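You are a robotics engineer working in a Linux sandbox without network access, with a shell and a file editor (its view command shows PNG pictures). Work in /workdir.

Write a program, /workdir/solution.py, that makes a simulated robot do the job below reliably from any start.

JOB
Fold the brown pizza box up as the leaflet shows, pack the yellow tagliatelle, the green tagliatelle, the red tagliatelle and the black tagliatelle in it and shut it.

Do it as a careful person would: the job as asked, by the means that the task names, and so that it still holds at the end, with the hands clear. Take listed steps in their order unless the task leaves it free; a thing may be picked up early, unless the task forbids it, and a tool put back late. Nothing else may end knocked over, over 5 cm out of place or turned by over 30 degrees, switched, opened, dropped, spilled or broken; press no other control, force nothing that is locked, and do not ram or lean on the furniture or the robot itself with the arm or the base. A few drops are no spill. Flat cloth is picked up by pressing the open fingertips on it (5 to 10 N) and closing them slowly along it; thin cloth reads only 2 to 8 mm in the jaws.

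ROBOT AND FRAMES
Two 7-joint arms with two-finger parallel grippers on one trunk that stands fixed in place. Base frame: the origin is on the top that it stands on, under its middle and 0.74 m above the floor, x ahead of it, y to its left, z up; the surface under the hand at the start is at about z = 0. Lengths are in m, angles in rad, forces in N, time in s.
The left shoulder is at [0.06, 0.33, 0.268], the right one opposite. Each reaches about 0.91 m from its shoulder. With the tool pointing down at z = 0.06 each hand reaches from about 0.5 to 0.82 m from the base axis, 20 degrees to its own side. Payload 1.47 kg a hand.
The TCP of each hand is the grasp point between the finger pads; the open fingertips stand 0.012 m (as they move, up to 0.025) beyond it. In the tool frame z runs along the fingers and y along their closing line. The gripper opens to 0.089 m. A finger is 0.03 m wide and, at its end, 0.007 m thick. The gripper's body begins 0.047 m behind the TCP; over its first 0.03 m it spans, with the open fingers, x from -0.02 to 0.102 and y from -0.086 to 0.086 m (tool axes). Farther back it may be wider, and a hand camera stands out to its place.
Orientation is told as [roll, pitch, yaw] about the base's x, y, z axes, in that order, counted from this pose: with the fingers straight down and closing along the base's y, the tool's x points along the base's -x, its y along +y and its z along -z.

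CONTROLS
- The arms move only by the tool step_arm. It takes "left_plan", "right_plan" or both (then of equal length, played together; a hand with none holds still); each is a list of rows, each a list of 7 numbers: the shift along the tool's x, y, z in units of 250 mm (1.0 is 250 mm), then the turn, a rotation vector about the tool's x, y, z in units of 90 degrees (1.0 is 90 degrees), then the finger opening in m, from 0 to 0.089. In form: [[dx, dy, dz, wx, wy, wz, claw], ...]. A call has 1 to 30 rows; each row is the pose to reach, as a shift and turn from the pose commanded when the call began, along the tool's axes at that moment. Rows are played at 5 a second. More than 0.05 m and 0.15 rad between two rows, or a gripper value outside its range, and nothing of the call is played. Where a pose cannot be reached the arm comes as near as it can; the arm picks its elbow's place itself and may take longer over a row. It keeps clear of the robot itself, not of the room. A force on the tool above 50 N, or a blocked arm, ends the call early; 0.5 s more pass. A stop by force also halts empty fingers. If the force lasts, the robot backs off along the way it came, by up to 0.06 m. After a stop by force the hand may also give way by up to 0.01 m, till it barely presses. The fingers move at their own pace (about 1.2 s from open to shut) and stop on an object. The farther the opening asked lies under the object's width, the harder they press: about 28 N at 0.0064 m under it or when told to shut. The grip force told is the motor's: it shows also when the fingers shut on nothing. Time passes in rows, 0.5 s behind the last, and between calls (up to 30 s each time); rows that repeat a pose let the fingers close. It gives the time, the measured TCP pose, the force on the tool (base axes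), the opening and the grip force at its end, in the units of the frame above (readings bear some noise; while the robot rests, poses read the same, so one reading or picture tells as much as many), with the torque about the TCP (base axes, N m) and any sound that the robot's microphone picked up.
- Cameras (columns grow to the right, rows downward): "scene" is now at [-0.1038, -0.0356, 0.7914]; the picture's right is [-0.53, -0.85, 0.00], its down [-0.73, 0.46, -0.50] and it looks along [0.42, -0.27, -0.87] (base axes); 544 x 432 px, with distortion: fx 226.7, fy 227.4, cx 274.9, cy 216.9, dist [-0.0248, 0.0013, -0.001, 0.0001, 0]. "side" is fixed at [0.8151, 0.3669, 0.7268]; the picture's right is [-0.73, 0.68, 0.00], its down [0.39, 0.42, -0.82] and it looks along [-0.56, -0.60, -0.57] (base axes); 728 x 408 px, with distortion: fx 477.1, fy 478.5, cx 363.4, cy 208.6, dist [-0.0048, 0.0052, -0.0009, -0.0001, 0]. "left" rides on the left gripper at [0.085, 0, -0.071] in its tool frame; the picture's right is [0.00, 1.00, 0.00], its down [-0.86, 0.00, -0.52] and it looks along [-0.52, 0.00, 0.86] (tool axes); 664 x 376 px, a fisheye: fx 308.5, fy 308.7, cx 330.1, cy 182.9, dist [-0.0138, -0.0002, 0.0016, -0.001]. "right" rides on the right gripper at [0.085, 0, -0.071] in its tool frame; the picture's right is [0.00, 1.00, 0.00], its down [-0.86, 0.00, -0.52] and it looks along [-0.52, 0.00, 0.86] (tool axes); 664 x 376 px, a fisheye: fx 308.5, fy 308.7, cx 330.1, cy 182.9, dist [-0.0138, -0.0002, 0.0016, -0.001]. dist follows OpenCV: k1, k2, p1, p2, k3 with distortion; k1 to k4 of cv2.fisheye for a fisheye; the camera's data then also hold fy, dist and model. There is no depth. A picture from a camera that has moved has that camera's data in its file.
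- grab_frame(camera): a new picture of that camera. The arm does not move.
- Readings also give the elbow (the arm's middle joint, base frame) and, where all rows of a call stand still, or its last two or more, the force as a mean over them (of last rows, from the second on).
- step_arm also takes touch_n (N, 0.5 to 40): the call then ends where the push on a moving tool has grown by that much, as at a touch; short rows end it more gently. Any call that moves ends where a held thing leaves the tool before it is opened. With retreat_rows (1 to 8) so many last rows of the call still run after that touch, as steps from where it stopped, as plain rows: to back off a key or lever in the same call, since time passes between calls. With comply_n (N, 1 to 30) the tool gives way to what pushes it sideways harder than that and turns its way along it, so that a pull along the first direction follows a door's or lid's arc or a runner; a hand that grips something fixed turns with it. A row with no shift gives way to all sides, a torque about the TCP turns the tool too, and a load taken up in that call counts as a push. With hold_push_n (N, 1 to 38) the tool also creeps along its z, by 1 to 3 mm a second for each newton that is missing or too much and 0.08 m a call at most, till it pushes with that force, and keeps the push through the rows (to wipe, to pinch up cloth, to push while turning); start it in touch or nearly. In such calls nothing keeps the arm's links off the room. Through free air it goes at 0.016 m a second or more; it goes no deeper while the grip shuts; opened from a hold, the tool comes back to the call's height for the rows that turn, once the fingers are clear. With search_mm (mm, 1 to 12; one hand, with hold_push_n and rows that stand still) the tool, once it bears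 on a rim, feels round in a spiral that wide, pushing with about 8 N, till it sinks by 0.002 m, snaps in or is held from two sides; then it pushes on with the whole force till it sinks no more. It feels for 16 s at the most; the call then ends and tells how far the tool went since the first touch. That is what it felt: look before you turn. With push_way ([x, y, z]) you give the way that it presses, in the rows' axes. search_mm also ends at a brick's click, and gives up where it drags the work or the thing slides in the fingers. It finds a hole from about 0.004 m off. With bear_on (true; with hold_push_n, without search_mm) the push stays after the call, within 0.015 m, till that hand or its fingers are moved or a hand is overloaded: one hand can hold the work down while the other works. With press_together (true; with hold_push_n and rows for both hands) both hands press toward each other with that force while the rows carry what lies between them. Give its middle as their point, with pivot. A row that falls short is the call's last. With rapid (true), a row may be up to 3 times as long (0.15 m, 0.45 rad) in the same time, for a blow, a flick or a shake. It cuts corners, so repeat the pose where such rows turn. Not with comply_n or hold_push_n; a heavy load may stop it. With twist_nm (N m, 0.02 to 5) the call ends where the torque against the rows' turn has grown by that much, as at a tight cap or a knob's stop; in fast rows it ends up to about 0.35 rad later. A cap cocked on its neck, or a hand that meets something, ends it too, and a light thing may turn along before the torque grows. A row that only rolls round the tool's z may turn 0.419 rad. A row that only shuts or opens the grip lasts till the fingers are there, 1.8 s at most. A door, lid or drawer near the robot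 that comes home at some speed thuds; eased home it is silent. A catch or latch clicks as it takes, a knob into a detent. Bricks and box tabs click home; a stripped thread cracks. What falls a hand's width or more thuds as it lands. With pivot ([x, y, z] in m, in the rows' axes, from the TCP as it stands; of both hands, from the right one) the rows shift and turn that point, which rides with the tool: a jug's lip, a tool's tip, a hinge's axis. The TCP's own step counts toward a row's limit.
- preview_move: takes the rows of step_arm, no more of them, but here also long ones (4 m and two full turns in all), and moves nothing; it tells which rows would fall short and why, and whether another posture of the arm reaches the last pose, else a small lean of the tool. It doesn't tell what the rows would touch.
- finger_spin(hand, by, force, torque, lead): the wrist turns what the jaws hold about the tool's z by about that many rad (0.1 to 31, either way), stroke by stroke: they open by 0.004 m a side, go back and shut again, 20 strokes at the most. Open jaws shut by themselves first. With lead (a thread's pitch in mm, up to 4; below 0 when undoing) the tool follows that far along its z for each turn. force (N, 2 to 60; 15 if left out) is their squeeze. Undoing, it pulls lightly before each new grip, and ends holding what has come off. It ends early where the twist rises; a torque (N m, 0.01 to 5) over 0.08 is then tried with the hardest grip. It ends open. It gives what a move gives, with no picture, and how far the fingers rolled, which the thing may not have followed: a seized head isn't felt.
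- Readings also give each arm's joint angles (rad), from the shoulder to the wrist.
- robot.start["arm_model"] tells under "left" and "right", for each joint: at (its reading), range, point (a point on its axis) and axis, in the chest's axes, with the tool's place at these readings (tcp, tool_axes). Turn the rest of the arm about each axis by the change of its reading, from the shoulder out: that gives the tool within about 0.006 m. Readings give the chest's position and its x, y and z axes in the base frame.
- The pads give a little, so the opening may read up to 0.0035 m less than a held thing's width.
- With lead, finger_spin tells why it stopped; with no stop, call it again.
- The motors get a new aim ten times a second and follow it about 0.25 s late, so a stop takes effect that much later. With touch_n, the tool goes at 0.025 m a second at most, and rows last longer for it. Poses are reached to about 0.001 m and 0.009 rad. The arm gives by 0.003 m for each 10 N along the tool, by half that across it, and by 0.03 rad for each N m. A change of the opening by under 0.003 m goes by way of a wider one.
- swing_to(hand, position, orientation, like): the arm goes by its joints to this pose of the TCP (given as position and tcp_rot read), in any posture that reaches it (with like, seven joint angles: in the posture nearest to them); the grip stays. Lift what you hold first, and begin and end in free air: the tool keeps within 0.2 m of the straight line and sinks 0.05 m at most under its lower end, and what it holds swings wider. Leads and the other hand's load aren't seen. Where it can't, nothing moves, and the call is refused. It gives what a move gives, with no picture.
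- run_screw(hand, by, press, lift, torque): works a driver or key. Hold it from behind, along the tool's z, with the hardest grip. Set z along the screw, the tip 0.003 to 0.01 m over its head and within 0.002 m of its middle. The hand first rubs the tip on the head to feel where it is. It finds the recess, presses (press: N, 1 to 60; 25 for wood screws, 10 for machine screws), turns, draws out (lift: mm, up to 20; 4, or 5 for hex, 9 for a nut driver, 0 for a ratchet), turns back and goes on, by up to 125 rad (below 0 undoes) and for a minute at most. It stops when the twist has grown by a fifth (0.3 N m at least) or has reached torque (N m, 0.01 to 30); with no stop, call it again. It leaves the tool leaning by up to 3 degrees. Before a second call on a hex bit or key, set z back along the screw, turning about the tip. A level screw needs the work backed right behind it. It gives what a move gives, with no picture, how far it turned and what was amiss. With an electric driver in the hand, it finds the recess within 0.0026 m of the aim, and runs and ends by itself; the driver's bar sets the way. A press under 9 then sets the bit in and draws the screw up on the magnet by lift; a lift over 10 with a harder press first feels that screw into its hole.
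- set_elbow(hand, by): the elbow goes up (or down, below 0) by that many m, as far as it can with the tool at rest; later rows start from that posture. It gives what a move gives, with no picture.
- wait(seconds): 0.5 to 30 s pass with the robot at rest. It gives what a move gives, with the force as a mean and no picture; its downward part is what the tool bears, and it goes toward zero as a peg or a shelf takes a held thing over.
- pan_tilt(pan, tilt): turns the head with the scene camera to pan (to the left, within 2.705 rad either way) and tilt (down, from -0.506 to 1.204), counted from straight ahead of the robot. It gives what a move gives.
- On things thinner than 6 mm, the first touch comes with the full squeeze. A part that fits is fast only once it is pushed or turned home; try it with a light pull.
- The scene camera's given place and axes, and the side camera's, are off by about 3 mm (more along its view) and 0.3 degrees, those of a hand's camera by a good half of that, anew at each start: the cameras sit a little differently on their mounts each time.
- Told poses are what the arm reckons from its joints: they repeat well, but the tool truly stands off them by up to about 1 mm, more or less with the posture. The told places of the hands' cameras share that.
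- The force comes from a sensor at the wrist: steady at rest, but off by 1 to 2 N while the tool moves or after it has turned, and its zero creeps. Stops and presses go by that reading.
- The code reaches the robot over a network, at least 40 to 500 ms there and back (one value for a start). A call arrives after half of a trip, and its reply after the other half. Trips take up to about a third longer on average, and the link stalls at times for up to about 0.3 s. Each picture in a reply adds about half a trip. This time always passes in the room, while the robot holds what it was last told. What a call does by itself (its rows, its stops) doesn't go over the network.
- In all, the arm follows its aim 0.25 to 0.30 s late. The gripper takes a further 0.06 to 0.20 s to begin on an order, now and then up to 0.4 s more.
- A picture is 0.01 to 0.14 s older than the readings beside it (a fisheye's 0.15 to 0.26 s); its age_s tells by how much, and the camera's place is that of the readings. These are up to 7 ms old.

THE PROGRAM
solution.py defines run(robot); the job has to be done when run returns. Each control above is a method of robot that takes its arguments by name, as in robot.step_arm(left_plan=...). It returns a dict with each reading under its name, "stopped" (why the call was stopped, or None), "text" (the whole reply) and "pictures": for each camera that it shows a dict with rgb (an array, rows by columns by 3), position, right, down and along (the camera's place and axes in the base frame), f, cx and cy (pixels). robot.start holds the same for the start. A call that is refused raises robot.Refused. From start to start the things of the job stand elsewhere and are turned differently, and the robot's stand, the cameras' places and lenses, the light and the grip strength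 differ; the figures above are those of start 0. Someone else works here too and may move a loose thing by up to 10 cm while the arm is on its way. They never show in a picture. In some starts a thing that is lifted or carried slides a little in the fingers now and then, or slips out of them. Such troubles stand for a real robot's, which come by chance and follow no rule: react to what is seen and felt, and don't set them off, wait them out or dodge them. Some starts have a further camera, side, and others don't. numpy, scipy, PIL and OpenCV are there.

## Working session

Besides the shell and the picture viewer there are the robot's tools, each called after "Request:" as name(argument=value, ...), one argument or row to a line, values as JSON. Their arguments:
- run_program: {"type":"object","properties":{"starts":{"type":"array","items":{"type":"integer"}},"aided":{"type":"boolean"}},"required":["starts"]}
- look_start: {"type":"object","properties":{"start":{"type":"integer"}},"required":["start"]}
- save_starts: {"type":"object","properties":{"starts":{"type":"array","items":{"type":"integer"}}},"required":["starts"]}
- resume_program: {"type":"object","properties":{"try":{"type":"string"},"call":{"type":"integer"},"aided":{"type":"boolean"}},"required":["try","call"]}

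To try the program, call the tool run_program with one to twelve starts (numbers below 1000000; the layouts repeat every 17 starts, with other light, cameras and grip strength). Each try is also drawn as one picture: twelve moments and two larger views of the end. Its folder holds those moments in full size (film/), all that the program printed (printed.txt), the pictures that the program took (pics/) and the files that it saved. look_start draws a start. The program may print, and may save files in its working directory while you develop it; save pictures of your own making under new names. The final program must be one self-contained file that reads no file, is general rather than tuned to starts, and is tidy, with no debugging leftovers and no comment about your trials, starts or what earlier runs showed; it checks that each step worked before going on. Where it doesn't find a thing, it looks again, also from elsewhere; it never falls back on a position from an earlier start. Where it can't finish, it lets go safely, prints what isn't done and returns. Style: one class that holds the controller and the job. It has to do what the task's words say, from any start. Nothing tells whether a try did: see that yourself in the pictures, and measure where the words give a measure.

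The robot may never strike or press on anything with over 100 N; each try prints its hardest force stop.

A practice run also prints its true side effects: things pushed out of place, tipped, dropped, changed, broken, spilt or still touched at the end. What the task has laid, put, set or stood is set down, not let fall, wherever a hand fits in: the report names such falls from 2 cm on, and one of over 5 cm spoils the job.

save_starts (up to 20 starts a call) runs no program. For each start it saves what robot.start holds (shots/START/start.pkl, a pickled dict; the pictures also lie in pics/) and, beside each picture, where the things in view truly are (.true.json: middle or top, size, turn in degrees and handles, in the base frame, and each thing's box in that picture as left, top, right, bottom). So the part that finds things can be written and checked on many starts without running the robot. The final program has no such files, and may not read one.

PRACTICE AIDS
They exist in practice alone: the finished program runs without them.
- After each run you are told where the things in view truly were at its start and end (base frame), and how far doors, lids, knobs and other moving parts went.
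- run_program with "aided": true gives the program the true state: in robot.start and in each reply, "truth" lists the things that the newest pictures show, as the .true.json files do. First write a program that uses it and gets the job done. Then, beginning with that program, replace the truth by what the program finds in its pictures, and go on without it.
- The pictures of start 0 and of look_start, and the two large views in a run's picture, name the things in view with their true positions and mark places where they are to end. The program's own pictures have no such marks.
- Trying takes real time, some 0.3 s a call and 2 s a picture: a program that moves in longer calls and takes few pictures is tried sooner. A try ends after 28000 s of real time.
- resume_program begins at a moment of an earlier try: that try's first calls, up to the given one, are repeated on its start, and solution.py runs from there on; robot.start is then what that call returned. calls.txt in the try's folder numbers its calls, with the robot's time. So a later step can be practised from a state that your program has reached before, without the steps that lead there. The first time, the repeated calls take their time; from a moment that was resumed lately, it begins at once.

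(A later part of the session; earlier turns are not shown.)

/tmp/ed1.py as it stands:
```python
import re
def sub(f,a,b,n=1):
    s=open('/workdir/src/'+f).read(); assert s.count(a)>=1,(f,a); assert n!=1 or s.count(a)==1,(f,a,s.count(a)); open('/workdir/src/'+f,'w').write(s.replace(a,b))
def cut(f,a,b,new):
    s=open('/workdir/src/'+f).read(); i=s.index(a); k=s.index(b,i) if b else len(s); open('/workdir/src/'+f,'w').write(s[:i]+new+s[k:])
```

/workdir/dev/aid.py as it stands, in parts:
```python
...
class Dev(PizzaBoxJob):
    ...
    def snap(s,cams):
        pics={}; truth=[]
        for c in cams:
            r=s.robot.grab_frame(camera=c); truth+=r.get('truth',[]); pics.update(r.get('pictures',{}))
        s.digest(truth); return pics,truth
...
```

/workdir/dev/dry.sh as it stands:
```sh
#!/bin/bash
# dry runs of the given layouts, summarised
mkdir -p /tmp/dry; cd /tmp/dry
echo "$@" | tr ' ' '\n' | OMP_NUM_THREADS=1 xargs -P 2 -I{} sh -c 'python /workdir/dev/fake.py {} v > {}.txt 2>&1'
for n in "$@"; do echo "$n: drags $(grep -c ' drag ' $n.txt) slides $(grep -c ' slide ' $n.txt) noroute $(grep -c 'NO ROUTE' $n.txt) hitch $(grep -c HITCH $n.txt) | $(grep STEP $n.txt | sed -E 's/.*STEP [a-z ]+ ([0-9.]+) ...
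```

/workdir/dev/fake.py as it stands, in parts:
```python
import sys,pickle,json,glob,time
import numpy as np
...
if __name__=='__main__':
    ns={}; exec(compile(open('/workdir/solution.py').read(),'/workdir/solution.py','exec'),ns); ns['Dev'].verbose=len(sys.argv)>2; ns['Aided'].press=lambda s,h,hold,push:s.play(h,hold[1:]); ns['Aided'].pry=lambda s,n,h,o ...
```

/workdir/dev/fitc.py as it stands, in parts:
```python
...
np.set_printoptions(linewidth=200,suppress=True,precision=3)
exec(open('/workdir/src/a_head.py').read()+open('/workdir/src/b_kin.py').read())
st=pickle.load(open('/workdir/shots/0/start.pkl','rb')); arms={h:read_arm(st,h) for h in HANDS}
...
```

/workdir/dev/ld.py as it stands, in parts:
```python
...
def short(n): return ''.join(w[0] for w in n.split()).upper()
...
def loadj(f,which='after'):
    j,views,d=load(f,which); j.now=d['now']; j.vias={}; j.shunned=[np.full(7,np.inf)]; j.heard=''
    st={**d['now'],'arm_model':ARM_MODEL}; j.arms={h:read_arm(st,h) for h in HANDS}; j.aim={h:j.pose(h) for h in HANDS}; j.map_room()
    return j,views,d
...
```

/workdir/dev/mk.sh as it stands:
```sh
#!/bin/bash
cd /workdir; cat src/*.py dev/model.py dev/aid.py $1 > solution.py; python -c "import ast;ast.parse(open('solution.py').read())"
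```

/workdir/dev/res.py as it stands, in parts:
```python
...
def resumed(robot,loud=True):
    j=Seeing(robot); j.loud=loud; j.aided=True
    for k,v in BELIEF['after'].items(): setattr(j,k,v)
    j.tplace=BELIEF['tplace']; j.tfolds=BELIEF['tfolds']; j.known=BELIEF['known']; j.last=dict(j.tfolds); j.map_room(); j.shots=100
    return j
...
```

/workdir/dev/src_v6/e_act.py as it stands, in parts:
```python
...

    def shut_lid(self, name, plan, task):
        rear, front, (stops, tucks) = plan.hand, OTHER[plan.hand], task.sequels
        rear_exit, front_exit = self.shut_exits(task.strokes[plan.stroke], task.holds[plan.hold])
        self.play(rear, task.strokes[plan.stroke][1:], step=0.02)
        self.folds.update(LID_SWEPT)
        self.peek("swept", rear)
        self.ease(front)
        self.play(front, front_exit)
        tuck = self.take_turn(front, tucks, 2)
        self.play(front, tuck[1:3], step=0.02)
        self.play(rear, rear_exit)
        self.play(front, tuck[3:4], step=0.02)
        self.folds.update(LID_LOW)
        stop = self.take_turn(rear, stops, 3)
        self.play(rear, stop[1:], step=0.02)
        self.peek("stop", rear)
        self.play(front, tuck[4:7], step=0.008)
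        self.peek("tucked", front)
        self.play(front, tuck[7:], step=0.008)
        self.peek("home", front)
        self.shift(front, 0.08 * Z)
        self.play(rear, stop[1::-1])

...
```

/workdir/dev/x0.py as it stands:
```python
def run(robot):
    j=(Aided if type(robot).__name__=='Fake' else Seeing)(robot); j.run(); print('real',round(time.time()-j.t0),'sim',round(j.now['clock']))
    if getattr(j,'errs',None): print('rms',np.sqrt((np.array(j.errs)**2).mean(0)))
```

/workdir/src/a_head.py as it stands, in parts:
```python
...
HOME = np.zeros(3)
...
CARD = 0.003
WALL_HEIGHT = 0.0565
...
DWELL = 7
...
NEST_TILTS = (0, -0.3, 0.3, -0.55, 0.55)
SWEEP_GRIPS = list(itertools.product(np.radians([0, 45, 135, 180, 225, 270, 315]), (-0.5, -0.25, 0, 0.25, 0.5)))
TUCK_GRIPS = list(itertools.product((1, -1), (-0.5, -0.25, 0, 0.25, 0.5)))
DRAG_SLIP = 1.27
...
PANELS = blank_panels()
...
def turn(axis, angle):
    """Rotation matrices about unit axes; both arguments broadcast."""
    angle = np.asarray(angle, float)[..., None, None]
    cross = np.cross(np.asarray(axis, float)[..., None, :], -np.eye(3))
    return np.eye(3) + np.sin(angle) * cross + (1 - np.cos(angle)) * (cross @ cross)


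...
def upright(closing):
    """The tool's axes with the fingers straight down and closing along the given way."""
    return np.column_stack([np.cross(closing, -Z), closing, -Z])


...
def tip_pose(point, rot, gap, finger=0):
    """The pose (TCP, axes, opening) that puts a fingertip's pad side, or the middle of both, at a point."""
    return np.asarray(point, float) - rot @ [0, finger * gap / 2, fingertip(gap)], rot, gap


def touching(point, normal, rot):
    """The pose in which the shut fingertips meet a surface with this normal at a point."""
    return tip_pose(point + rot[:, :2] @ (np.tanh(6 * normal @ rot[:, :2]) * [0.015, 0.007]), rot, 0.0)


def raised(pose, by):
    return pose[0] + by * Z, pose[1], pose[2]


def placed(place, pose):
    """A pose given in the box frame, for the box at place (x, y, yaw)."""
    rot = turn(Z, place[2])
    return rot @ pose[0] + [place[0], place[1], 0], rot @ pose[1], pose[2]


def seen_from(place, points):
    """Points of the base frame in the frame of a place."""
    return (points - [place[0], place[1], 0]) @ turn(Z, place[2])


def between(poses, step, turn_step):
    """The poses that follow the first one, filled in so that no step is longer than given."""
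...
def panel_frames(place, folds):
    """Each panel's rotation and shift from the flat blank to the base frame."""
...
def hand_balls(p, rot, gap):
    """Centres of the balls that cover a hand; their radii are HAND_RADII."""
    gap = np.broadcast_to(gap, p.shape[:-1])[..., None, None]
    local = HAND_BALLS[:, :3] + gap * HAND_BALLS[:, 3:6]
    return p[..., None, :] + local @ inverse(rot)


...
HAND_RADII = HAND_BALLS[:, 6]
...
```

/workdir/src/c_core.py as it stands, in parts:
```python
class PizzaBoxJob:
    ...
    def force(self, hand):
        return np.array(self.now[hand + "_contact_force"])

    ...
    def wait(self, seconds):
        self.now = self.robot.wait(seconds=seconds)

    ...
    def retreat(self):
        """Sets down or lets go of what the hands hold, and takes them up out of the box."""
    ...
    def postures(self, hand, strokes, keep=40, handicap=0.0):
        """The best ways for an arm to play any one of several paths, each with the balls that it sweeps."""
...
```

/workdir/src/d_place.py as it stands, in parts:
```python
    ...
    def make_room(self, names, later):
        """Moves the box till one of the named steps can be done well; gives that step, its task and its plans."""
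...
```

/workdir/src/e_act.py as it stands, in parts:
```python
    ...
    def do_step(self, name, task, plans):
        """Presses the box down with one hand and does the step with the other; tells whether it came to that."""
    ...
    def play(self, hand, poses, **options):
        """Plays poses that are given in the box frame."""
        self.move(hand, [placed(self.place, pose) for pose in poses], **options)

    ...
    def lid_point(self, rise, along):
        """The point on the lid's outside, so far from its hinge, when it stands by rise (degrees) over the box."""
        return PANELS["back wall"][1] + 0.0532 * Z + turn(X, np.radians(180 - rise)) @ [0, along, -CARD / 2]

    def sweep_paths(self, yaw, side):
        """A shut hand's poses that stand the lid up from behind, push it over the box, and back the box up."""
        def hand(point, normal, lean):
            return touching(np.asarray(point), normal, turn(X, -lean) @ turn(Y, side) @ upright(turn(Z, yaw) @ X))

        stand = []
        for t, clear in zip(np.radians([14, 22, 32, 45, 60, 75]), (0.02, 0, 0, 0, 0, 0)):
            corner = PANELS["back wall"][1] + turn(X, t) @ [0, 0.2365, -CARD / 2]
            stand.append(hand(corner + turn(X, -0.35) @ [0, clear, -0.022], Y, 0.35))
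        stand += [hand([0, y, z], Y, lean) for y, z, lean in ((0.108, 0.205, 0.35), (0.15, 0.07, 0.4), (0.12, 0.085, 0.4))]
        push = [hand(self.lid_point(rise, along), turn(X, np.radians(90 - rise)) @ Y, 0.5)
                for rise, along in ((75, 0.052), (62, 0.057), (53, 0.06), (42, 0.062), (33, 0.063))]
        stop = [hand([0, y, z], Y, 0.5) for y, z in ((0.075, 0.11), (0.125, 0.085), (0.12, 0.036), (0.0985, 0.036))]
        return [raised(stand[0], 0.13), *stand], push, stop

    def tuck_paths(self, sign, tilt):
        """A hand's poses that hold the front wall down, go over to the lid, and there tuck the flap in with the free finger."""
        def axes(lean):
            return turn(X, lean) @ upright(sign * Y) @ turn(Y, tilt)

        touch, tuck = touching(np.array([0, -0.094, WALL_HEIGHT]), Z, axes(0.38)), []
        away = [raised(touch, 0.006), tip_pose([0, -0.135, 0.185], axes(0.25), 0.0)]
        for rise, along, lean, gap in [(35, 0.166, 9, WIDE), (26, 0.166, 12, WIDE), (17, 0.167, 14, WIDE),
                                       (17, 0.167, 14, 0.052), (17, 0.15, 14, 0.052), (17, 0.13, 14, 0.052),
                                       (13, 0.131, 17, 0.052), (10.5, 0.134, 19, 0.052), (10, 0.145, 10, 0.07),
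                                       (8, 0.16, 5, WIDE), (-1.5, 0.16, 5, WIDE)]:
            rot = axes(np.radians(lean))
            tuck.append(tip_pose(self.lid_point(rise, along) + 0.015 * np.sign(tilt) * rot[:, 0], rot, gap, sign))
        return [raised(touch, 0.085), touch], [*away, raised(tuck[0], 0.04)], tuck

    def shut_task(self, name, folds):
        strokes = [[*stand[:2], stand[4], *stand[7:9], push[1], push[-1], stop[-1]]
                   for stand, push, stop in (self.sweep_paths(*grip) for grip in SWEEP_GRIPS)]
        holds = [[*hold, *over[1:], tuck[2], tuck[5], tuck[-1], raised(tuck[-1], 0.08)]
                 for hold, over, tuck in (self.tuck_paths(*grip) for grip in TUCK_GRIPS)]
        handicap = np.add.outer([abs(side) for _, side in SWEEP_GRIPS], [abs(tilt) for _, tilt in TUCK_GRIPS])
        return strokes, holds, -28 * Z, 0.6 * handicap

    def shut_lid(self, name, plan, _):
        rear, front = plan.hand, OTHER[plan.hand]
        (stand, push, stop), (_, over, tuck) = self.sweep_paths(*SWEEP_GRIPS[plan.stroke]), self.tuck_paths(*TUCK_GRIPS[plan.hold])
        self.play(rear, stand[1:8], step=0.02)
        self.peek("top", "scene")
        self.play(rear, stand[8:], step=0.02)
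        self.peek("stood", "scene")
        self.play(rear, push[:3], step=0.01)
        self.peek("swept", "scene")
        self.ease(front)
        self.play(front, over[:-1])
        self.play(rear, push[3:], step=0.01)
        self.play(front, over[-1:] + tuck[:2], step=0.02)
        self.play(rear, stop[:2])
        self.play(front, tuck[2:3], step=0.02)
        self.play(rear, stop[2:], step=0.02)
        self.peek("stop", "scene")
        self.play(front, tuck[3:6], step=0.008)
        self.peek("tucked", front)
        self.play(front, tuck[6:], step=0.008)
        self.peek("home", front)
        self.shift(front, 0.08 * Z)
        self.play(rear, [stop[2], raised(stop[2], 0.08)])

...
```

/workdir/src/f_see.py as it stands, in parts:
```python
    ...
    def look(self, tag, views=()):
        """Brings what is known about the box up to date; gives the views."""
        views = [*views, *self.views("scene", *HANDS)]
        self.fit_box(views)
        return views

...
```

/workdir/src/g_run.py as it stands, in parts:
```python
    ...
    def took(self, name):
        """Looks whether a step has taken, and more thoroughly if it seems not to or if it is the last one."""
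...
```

```bash
cd /workdir; cat > /tmp/c6.py <<'EOF'
exec(open('/workdir/dev/ld.py').read())
for yaw in range(0,360,30):
    row=[]
    for side in(-0.5,0,0.5):
        for lean in np.arange(0.1,1.2,0.05):
            rot=turn(X,-lean)@turn(Y,side)@upright(turn(Z,np.radians(yaw))@X); p=touching(np.array([0,0,0.095]),Y,rot)
            b=hand_balls(*p); g=(b[:,1]-HAND_RADII)[4:][(b[:,2]-HAND_RADII)[4:]<0.24].min()
            if g>0.004: break
        row.append(round(float(lean),2))
    print(yaw,row,'camera',(rot[:,0]).round(1))
EOF
python /tmp/c6.py
```

```text
0 [0.35, 0.3, 0.35] camera [ 0.   0.9 -0.3]
30 [0.55, 0.35, 0.4] camera [-0.4  0.9 -0.1]
60 [0.8, 0.55, 0.55] camera [-0.8  0.6  0.1]
90 [0.7, 0.7, 0.7] camera [-0.9  0.3  0.4]
120 [1.0, 0.6, 0.8] camera [-0.8 -0.1  0.6]
150 [1.05, 0.8, 0.75] camera [-0.4 -0.5  0.8]
180 [0.95, 0.9, 0.95] camera [-0.  -0.6  0.8]
210 [0.75, 0.8, 1.05] camera [ 0.4 -0.6  0.6]
240 [0.8, 0.6, 1.0] camera [ 0.8 -0.6  0.2]
270 [0.7, 0.7, 0.7] camera [ 0.9 -0.3 -0.4]
300 [0.55, 0.55, 0.8] camera [ 0.8  0.1 -0.6]
330 [0.4, 0.35, 0.55] camera [ 0.4  0.6 -0.7]
```

```bash
cd /workdir; cat > /tmp/e6.py <<'EOF'
exec(open('/tmp/ed1.py').read())
f='e_act.py'
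cut(f,'    def sweep_paths(self','    def tuck_paths','''    def sweep_axes(self):
        """Ways to hold a shut hand, leaning back so far that only its fingertips meet the upright lid."""
        found = []
        for yaw, side in itertools.product(np.radians(np.arange(-120, 121, 30)), (-0.5, -0.25, 0, 0.25, 0.5)):
            rots = turn(X, -np.arange(0.35, 0.76, 0.05)) @ turn(Y, side) @ upright(turn(Z, yaw) @ X)
            found += [rot for rot in rots if (hand_balls(*touching(HOME, Y, rot))[4:, 1] - HAND_RADII[4:]).min() > 0.004][:1]
        return found

    def sweep_paths(self, rot):
        """A shut hand's poses that stand the lid up from behind, push it over the box, and then back the box up.

        The fingers slide toward the hinge only while the lid is upright, as that would buckle it otherwise.
        """
        stand = []
        for t, clear in zip(np.radians([14, 22, 32, 45, 60, 75]), (0.02, 0, 0, 0, 0, 0)):
            corner = PANELS["back wall"][1] + turn(X, t) @ [0, 0.2365, -CARD / 2]
            stand.append(touching(corner + clear * Y + (0.028 - 0.006 * t) * rot[:, 2], Y, rot))
        stand += [touching(np.array([0, 0.1, z]), Y, rot) for z in (0.215, 0.095)]
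        push = [touching(self.lid_point(rise, along), turn(X, np.radians(90 - rise)) @ Y, rot)
                for rise, along in ((75, 0.048), (62, 0.054), (53, 0.058), (42, 0.061), (33, 0.063))]
        stop = [touching(np.array([0, y, z]), Y, rot) for y, z in ((0.075, 0.11), (0.125, 0.085), (0.12, 0.036), (0.0985, 0.036))]
        return [raised(stand[0], 0.13), *stand], push, stop

''')
sub(f,'''        strokes = [[*stand[:2], stand[4], *stand[7:9], push[1], push[-1], stop[-1]]
                   for stand, push, stop in (self.sweep_paths(*grip) for grip in SWEEP_GRIPS)]''','''        strokes = [[*stand[:2], stand[4], *stand[6:], push[-1], stop[-1]] for stand, push, stop in map(self.sweep_paths, self.sweep_axes())]''')
sub(f,'np.add.outer([abs(side) for _, side in SWEEP_GRIPS],','np.add.outer([abs(stroke[0][1][0, 2]) for stroke in strokes],')
sub(f,'''    def shut_lid(self, name, plan, _):''','''    def shut_lid(self, name, plan, task):''')
sub(f,'''        (stand, push, stop), (_, over, tuck) = self.sweep_paths(*SWEEP_GRIPS[plan.stroke]), self.tuck_paths(*TUCK_GRIPS[plan.hold])
''','''        stand, push, stop = self.sweep_paths(task.strokes[plan.stroke][0][1])
        _, over, tuck = self.tuck_paths(*TUCK_GRIPS[plan.hold])
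''')
cut('a_head.py','SWEEP_GRIPS','TUCK_GRIPS','')
EOF
python /tmp/e6.py; cat > dev/x8.py <<'EOF'
def run(robot):
    j=resumed(robot,False); j.look('resume'); j.tries['lid']=0
    def peek(tag,cam):
        _,tr=j.snap(('scene','right','left')); print(tag,(j.force('left')@turn(Z,j.place[2])).round(),(j.force('right')@turn(Z,j.place[2])).round(),{short(t['name'][16:]):round(t['now']) for t in tr if t['name'][16:] in('lid','back wall','lid flap')},(1000*seen_from(j.place,j.tplace*[1,1,0])[:2]).round())
    j.peek=peek
    name,task,plans=j.make_room(['lid'],()); print(plans[0].cost,task.strokes[plans[0].stroke][0][1].round(2).tolist())
    try:
        while not j.do_step(name,task,plans): name,task,plans=j.make_room(['lid'],())
        print('took',j.took(name))
    except Hitch as h: print(h); j.retreat()
    print({short(k):round(v) for k,v in j.tfolds.items()},{short(k):round(v) for k,v in j.folds.items()})
EOF
python dev/res.py 053_start64 43 dev/x8.py
```

```text
before lid 685.8 [0.29975684 0.14139958 5.27755937] [ 0.297       0.139      -1.00109821]
```

Request:
resume_program(
  try="053_start64",
  call=474,
  aided=true,
)

```text
start 64: the program ran to its end; ended at 743 s after 58 calls; force stops 0; side effects: none; picture: runs/058_start64/film.png
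truly, at the start (base frame, m): brown pizza box middle [0.196, -0.169, 0.002], turned -6.0 degrees; yellow tagliatelle middle [0.465, -0.525, 0.014], turned 112.0 degrees; brown pizza box inside top [0.196, -0.167, 0.003], turned -6.0 degrees; green tagliatelle middle [0.524, -0.661, 0.014], turned -14.0 degrees; red tagliatelle middle [0.187, -0.447, 0.026], turned -177.0 degrees; black tagliatelle middle [0.207, -0.533, 0.026], turned -137.0 degrees; leaflet middle [0.465, -0.191, 0.133], turned -86.0 degrees; brown pizza box right back ear middle [0.326, -0.06, 0.002], turned to 0.0 degrees (shut 90.0, open 0.0); brown pizza box right lid wing middle [0.329, 0.063, 0.002], turned to 0.0 degrees (shut 90.0, open 0.0); brown pizza box right side middle [0.313, -0.181, 0.002], turned to 0.0 degrees (shut 90.0, open 0.0); pasta board middle [0.148, -0.501, 0.006], turned -77.0 degrees; brown pizza box back wall middle [0.209, -0.046, 0.002], turned to -0.0 degrees (shut 90.0, open 0.0); brown pizza box lid middle [0.222, 0.071, 0.002], turned to 0.0 degrees (shut 90.0, open 0.0); brown pizza box right front ear middle [0.3, -0.303, 0.002], turned to -0.0 degrees (shut 90.0, open 0.0); crumb tray middle [0.37, -0.62, 0.01], turned -3.0 degrees; brown pizza box lid flap middle [0.234, 0.184, 0.002], turned to 0.0 degrees (shut 90.0, open 0.0)
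truly, at the end (base frame, m): brown pizza box middle [0.237, 0.1, 0.002], turned -57.0 degrees; yellow tagliatelle middle [0.296, 0.091, 0.017], turned -105.0 degrees; brown pizza box inside top [0.239, 0.101, 0.003], turned -57.0 degrees; green tagliatelle middle [0.252, 0.158, 0.017], turned 114.0 degrees; red tagliatelle middle [0.234, 0.051, 0.017], turned -87.0 degrees; black tagliatelle middle [0.19, 0.115, 0.017], turned -77.0 degrees; brown pizza box lid flap middle [0.447, 0.237, 0.192], turned to 65.8 degrees (shut 90.0, open 0.0); brown pizza box lid middle [0.404, 0.209, 0.103], turned to 10.4 degrees (shut 90.0, open 0.0); brown pizza box right lid wing middle [0.44, 0.129, 0.12], turned to 89.9 degrees (shut 90.0, open 0.0); brown pizza box left lid wing middle [0.346, 0.274, 0.12], turned to 92.5 degrees (shut 90.0, open 0.0); brown pizza box wall top middle [0.159, 0.049, 0.055], turned to 78.2 degrees (shut 90.0, open 0.0); brown pizza box inner wall middle [0.162, 0.051, 0.03], turned to 100.9 degrees (shut 90.0, open 0.0); brown pizza box front wall middle [0.156, 0.048, 0.028], turned to 89.6 degrees (shut 90.0, open 0.0); brown pizza box right front ear middle [0.193, -0.003, 0.029], turned to 89.6 degrees (shut 90.0, open 0.0); brown pizza box left front ear middle [0.125, 0.102, 0.029], turned to 89.6 degrees (shut 90.0, open 0.0); brown pizza box back wall middle [0.336, 0.164, 0.018], turned to 38.2 degrees (shut 90.0, open 0.0)
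truly, parts that move: brown pizza box right back ear turns from 90 (shut) to 0 (open) degrees: 0 at the start, 0 to 90.1 on the way, 84.5 at the end; brown pizza box right lid wing turns from 90 (shut) to 0 (open) degrees: 0 at the start, 0 to 90 on the way, 89.9 at the end; brown pizza box right side turns from 90 (shut) to 0 (open) degrees: 0 at the start, 0 to 88.9 on the way, 88.7 at the end; brown pizza box back wall turns from 90 (shut) to 0 (open) degrees: -0 at the start, -0 to 90.5 on the way, 38.2 at the end; brown pizza box lid turns from 90 (shut) to 0 (open) degrees: 0 at the start, -2.4 to 30 on the way, 10.4 at the end; brown pizza box right front ear turns from 90 (shut) to 0 (open) degrees: -0 at the start, -0 to 90 on the way, 89.6 at the end; brown pizza box lid flap turns from 90 (shut) to 0 (open) degrees: 0 at the start, 0 to 65.8 on the way, 65.8 at the end; brown pizza box wall top turns from 90 (shut) to 0 (open) degrees: 78.8 at the start, 78.2 to 78.8 on the way, 78.2 at the end
1.2444290023028768 [[0.5, 0.87, 0.0], [0.81, -0.47, -0.34], [-0.3, 0.17, -0.94]]
top [-1.  2.  0.] [ 2. -1. 26.] {'LF': 65, 'L': 7} [ 2. -4.]
stood [-0.  2. -0.] [ 2. -1. 25.] {'L': 7, 'BW': 83} [ 2. -4.]
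swept [-0.  6.  0.] [ 1. -4. 26.] {'L': 30, 'BW': 90} [ 2. -4.]
stop [-1.  2.  0.] [-1. -1.  1.] {'L': 13, 'BW': 55} [  3. -73.]
tucked [-0.  2.  0.] [-1. -1.  2.] {'L': 13, 'BW': 55} [  3. -73.]
home [-1.  2. -0.] [ 3. -2. 12.] {'L': 13, 'BW': 55} [  3. -73.]
took False
{'B': 0, 'FW': 90, 'WT': 78, 'IW': 101, 'BW': 38, 'L': 10, 'LF': 66, 'RS': 89, 'RFE': 90, 'RBE': 86, 'RLW': 90, 'LS': 89, 'LFE': 90, 'LBE': 87, 'LLW': 92} {'B': 0, 'FW': 90, 'WT': 81, 'IW': 99, 'BW': 37, 'L': 12, 'LF': 66, 'RS': 87, 'RFE': 84, 'RBE': 84, 'RLW': 91, 'LS': 85, 'LFE': 84, 'LBE': 84, 'LLW': 91}
```

```bash
cd /workdir; cat > /tmp/e7.py <<'EOF'
exec(open('/tmp/ed1.py').read())
f='e_act.py'
cut(f,'    def tuck_paths(self','        for rise, along, lean, gap in [(35','''    def tuck_paths(self, sign, tilt, crosswise):
        """A hand's poses that hold the front wall down, go over to the lid, and there tuck the flap in with the free finger."""
        def axes(lean):
            return turn(X, lean) @ upright(sign * Y) @ turn(Y, tilt)

        rot = turn(X, LEANS[1]) @ turn(Y, -sign * tilt) @ upright(-X) if crosswise else axes(LEANS[0])
        touch, tuck = touching(np.array([0, -0.094, WALL_HEIGHT]), Z, rot), []
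        away = [raised(touch, 0.006), tip_pose([0, -0.125, 0.105], rot, 0.0), tip_pose([0, -0.135, 0.185], axes(0.25), 0.0)]
''')
sub(f,'[[*hold, *over[1:], tuck[2], tuck[5], tuck[-1], raised(tuck[-1], 0.08)]','[[*hold, *over[1:], tuck[2], tuck[5], tuck[-1]]')
sub(f,'[abs(tilt) for _, tilt in TUCK_GRIPS]','[abs(tilt) for _, tilt, _ in TUCK_GRIPS]')
sub(f,'((75, 0.048), (62, 0.054), (53, 0.058), (42, 0.061), (33, 0.063))]','((75, 0.045), (62, 0.049), (50, 0.052), (38, 0.054), (32, 0.054))]')
sub(f,'self.play(rear, push[:3], step=0.01)','self.play(rear, push[:-1], step=0.01)\n        self.wait(DWELL / 2)')
sub(f,'self.play(rear, push[3:], step=0.01)','self.play(rear, push[-1:], step=0.01)')
sub('a_head.py','(-0.5, -0.25, 0, 0.25, 0.5)))\n','(-0.5, -0.25, 0, 0.25, 0.5), (False, True)))\nLEANS = [0.7, 0.45]\n')
EOF
python /tmp/e7.py; cat > /tmp/c2.py <<'EOF'
exec(open('/workdir/dev/ld.py').read())
j,views,d=loadj('/workdir/runs/053_start61/look054.pkl')
F=dict(j.folds)
def clear(pose,ls):
    b=hand_balls(*pose); dist=9
    for l in ls:
      for lf in(57,68):
        fr=panel_frames(HOME,{**F,'back wall':90,'lid':l,'lid flap':lf})
        for n in('lid','lid flap','left lid wing','right lid wing'):
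            rot,sh=fr[n]; o=PANELS[n][3]; loc=(b-sh)@rot; dist=min(dist,(np.linalg.norm(loc-np.clip(loc,o.min(0),o.max(0)),axis=-1)-HAND_RADII).min())
    return round(1000*dist)
for cw in(False,True):
  for lean in(0.3,0.4,0.5,0.6,0.7):
    LEANS[cw]=lean
    hold,over,tuck=j.tuck_paths(1,0,cw)
    print(cw,lean,hold[1][1][:,0].round(1),[clear(hold[1],[l]) for l in(45,48,52,56,60)],min(clear(p,[52,56]) for p in between([hold[1],*over[:3]],0.01,0.05)[1:]))
for cw,lean in((False,0.7),(False,0.6),(True,0.5),(True,0.4)):
  LEANS[cw]=lean; H0=[[*hold,*over[1:],tuck[2],tuck[5],tuck[-1]] for hold,over,tuck in (j.tuck_paths(*g) for g in TUCK_GRIPS if g[2]==cw)]; out=[]
  for pl in [(0.27,0.169,-53),(0.3,0.141,-58),(0.2,0.05,-45),(0.22,-0.1,0),(0.25,0.2,-90),(0.2,0.1,180),(0.25,0.1,-20),(0.3,0.2,-30)]:
    pl=np.array(pl)*[1,1,1/57.3]; w=j.postures('right' if abs(pl[2])<2 else 'left',[[placed(pl,p) for p in s] for s in H0]); out.append((len(w),round(float(w[0].cost),1) if w else None))
  print(cw,lean,out)
EOF
python /tmp/c2.py
```

```text
False 0.3 [-1.  0.  0.] [-13, -21, -21, -20, -18] -20
False 0.4 [-1.  0.  0.] [-3, -10, -18, -20, -14] -18
False 0.5 [-1.  0.  0.] [8, 0, -12, -19, -9] -10
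False 0.6 [-1.  0.  0.] [17, 8, -4, -13, -6] -1
False 0.7 [-1.  0.  0.] [25, 16, 4, -5, -3] 5
True 0.3 [ 0.  -1.  -0.3] [1, -7, -13, -11, -14] -5
True 0.4 [ 0.  -0.9 -0.4] [11, 3, -4, -5, -10] 1
True 0.5 [ 0.  -0.9 -0.5] [22, 13, 5, 2, -4] 7
True 0.6 [ 0.  -0.8 -0.6] [32, 24, 15, 10, 2] 11
True 0.7 [ 0.  -0.8 -0.6] [43, 34, 25, 18, 5] 15
False 0.7 [(4, 3.0), (4, 2.4), (1, 3.9), (9, 1.4), (0, None), (1, 3.9), (8, 2.7), (20, 2.5)]
False 0.6 [(9, 2.2), (7, 1.1), (2, 3.2), (11, 1.4), (1, 2.3), (1, 4.1), (17, 1.5), (36, 2.0)]
True 0.5 [(2, 1.7), (4, 1.3), (0, None), (1, 4.2), (0, None), (0, None), (2, 2.8), (9, 2.3)]
True 0.4 [(8, 1.4), (5, 1.1), (0, None), (1, 3.5), (1, 2.8), (0, None), (11, 1.5), (13, 1.7)]
```

```bash
cd /workdir; sed -i 's/((75, 0.045), (62, 0.049), (50, 0.052), (38, 0.054), (32, 0.054))/((75, 0.044), (62, 0.047), (52, 0.049), (43, 0.051), (32, 0.051))/; s/turn(X, LEANS\[1\])/turn(X, 0.45)/; s/axes(LEANS\[0\])/axes(0.56)/' src/e_act.py; sed -i '/^LEANS/d' src/a_head.py; python - <<'EOF'
exec(open('/tmp/ed1.py').read())
sub('e_act.py','''        self.play(rear, push[-1:], step=0.01)
''','''        self.peek("free", "scene")
        self.play(rear, push[-1:], step=0.01)
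        self.peek("low", "scene")
''')
EOF
python dev/res.py 053_start64 43 dev/x8.py
```

```text
before lid 685.8 [0.29975684 0.14139958 5.27755937] [ 0.297       0.139      -1.00109821]
```

Request:
resume_program(
  try="053_start64",
  call=474,
  aided=true,
)

```text
start 64: the program ran to its end; ended at 743 s after 64 calls; force stops 0; side effects: none; picture: runs/059_start64/film.png
truly, at the start (base frame, m): brown pizza box middle [0.196, -0.169, 0.002], turned -6.0 degrees; yellow tagliatelle middle [0.465, -0.525, 0.014], turned 112.0 degrees; brown pizza box inside top [0.196, -0.167, 0.003], turned -6.0 degrees; green tagliatelle middle [0.524, -0.661, 0.014], turned -14.0 degrees; red tagliatelle middle [0.187, -0.447, 0.026], turned -177.0 degrees; black tagliatelle middle [0.207, -0.533, 0.026], turned -137.0 degrees; leaflet middle [0.465, -0.191, 0.133], turned -86.0 degrees; brown pizza box right back ear middle [0.326, -0.06, 0.002], turned to 0.0 degrees (shut 90.0, open 0.0); brown pizza box right lid wing middle [0.329, 0.063, 0.002], turned to 0.0 degrees (shut 90.0, open 0.0); brown pizza box right side middle [0.313, -0.181, 0.002], turned to 0.0 degrees (shut 90.0, open 0.0); pasta board middle [0.148, -0.501, 0.006], turned -77.0 degrees; brown pizza box back wall middle [0.209, -0.046, 0.002], turned to -0.0 degrees (shut 90.0, open 0.0); brown pizza box lid middle [0.222, 0.071, 0.002], turned to 0.0 degrees (shut 90.0, open 0.0); brown pizza box right front ear middle [0.3, -0.303, 0.002], turned to -0.0 degrees (shut 90.0, open 0.0); crumb tray middle [0.37, -0.62, 0.01], turned -3.0 degrees; brown pizza box lid flap middle [0.234, 0.184, 0.002], turned to 0.0 degrees (shut 90.0, open 0.0)
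truly, at the end (base frame, m): brown pizza box middle [0.289, 0.135, 0.002], turned -58.0 degrees; brown pizza box inside top [0.291, 0.136, 0.003], turned -58.0 degrees; red tagliatelle middle [0.283, 0.084, 0.017], turned -87.0 degrees; black tagliatelle middle [0.239, 0.148, 0.017], turned -77.0 degrees; brown pizza box wall top middle [0.21, 0.085, 0.055], turned to 87.5 degrees (shut 90.0, open 0.0); brown pizza box front wall middle [0.208, 0.083, 0.028], turned to 89.5 degrees (shut 90.0, open 0.0); brown pizza box inner wall middle [0.214, 0.087, 0.029], turned to 91.8 degrees (shut 90.0, open 0.0); brown pizza box lid flap middle [0.217, 0.089, 0.028], turned to 86.5 degrees (shut 90.0, open 0.0); brown pizza box back wall middle [0.372, 0.187, 0.028], turned to 88.0 degrees (shut 90.0, open 0.0); brown pizza box lid middle [0.295, 0.138, 0.052], turned to 93.3 degrees (shut 90.0, open 0.0); brown pizza box right lid wing middle [0.339, 0.063, 0.031], turned to 89.9 degrees (shut 90.0, open 0.0); brown pizza box right side middle [0.338, 0.057, 0.028], turned to 89.5 degrees (shut 90.0, open 0.0); brown pizza box left lid wing middle [0.246, 0.21, 0.031], turned to 92.1 degrees (shut 90.0, open 0.0); brown pizza box left side middle [0.24, 0.212, 0.028], turned to 89.5 degrees (shut 90.0, open 0.0); leaflet middle [0.469, -0.19, 0.133], turned -86.0 degrees
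truly, parts that move: brown pizza box right back ear turns from 90 (shut) to 0 (open) degrees: 0 at the start, 0 to 90.1 on the way, 90 at the end; brown pizza box right lid wing turns from 90 (shut) to 0 (open) degrees: 0 at the start, 0 to 90 on the way, 89.9 at the end; brown pizza box right side turns from 90 (shut) to 0 (open) degrees: 0 at the start, 0 to 89.5 on the way, 89.5 at the end; brown pizza box back wall turns from 90 (shut) to 0 (open) degrees: -0 at the start, -0 to 90.5 on the way, 88 at the end; brown pizza box lid turns from 90 (shut) to 0 (open) degrees: 0 at the start, -2.4 to 93.3 on the way, 93.3 at the end; brown pizza box right front ear turns from 90 (shut) to 0 (open) degrees: -0 at the start, -0 to 90.1 on the way, 90 at the end; brown pizza box lid flap turns from 90 (shut) to 0 (open) degrees: 0 at the start, 0 to 100.4 on the way, 86.5 at the end; brown pizza box wall top turns from 90 (shut) to 0 (open) degrees: 78.8 at the start, 78.8 to 88.9 on the way, 87.5 at the end
1.3397463394475357 [[0.5, 0.87, 0.0], [0.81, -0.47, -0.34], [-0.3, 0.17, -0.94]]
top [-0.  3. -0.] [ 0. -0. 24.] {'LF': 66, 'L': 7} [ 1. -2.]
stood [-0.  3.  0.] [-0. -0. 24.] {'L': 6, 'BW': 85} [ 1. -2.]
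swept [-1.  5.  1.] [-0. -1. 24.] {'L': 43, 'BW': 90} [ 1. -2.]
free [-1.  3.  2.] [-1. -0.  1.] {'L': 43, 'BW': 90, 'LF': 66} [ 1. -2.]
low [0. 4. 2.] [-1. -0.  2.] {'L': 52, 'BW': 90, 'LF': 66} [ 2. -7.]
stop [-1.  2. -0.] [-1. -1.  2.] {'LF': 65, 'BW': 90, 'L': 72} [ 1. -6.]
tucked [-1.  5. -0.] [-1. -3.  2.] {'LF': 100, 'BW': 86, 'L': 77} [2. 0.]
home [-0.  2. -0.] [-1. -1.  3.] {'LF': 87, 'BW': 88, 'L': 93} [  1. -11.]
took True
{'B': 0, 'FW': 90, 'WT': 88, 'IW': 92, 'BW': 88, 'L': 93, 'LF': 86, 'RS': 90, 'RFE': 90, 'RBE': 89, 'RLW': 90, 'LS': 90, 'LFE': 90, 'LBE': 90, 'LLW': 92} {'B': 0, 'FW': 90, 'WT': 81, 'IW': 99, 'BW': 88, 'L': 94, 'LF': 86, 'RS': 87, 'RFE': 84, 'RBE': 84, 'RLW': 91, 'LS': 85, 'LFE': 84, 'LBE': 84, 'LLW': 91}
```

```bash
cd /workdir; dev/mk.sh dev/x0.py; cp -r src dev/src_v7; timeout 570 dev/dry.sh 0 1 2 6 7 8 9 10
```

```text
0: drags 1 slides 8 noroute 1 hitch 0 | 1.68 2.6 0.66 0.78 1.64 2.5 2.08 0.7 2.29 2.04 1.33 3.16 | OK real 94 sim 501 
1: drags 1 slides 9 noroute 0 hitch 0 | 2.97 4.36 1.69 1.52 2.28 1.98 2.41 2.15 1.22 4.14 1.71 2.54 | OK real 190 sim 526 
2: drags 0 slides 2 noroute 0 hitch 0 | 1.91 1.78 0.64 1.24 0.94 1.62 1.58 0.96 1.38 2.36 0.88 2.47 | OK real 43 sim 410 
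6: drags 0 slides 5 noroute 0 hitch 0 | 2.33 1.84 1.18 1.87 1.51 3.07 2.59 1.45 4.68 3.62 1.31 1.71 | OK real 73 sim 417 
7: drags 0 slides 5 noroute 0 hitch 0 | 2.06 1.91 0.85 1.05 0.66 2.11 1.56 0.57 2.2 1.37 1.54 2.59 | OK real 47 sim 448 
8: drags 1 slides 6 noroute 0 hitch 0 | 1.32 3.61 1.34 0.66 1.38 2.53 2.12 0.56 2.3 2.01 1.34 2.95 | OK real 70 sim 504 
9: drags 0 slides 5 noroute 0 hitch 0 | 2.65 2.31 0.77 1.31 0.55 0.8 1.64 1.37 2.1 1.28 1.08 2.55 | OK real 47 sim 450 
10: drags 0 slides 5 noroute 0 hitch 0 | 1.67 1.77 0.85 1.11 1.34 1.61 2.99 0.6 2.6 2.67 0.92 2.39 | OK real 65 sim 449 
```

```bash
cd /workdir; cp solution.py /tmp/sol_dry.py; sed -i "s#open('/workdir/solution.py').read(),'/workdir/solution.py'#open(os.environ.get('SOL','/workdir/solution.py')).read(),'solution'#; s/^import sys,pickle/import os,sys,pickle/" dev/fake.py; (SOL=/tmp/sol_dry.py nohup nice -n 15 dev/dry.sh 11 12 13 14 15 16 5 3 4 > /tmp/dry_all.txt 2>&1 &) ; sleep 2; echo started
```

```text
started
```

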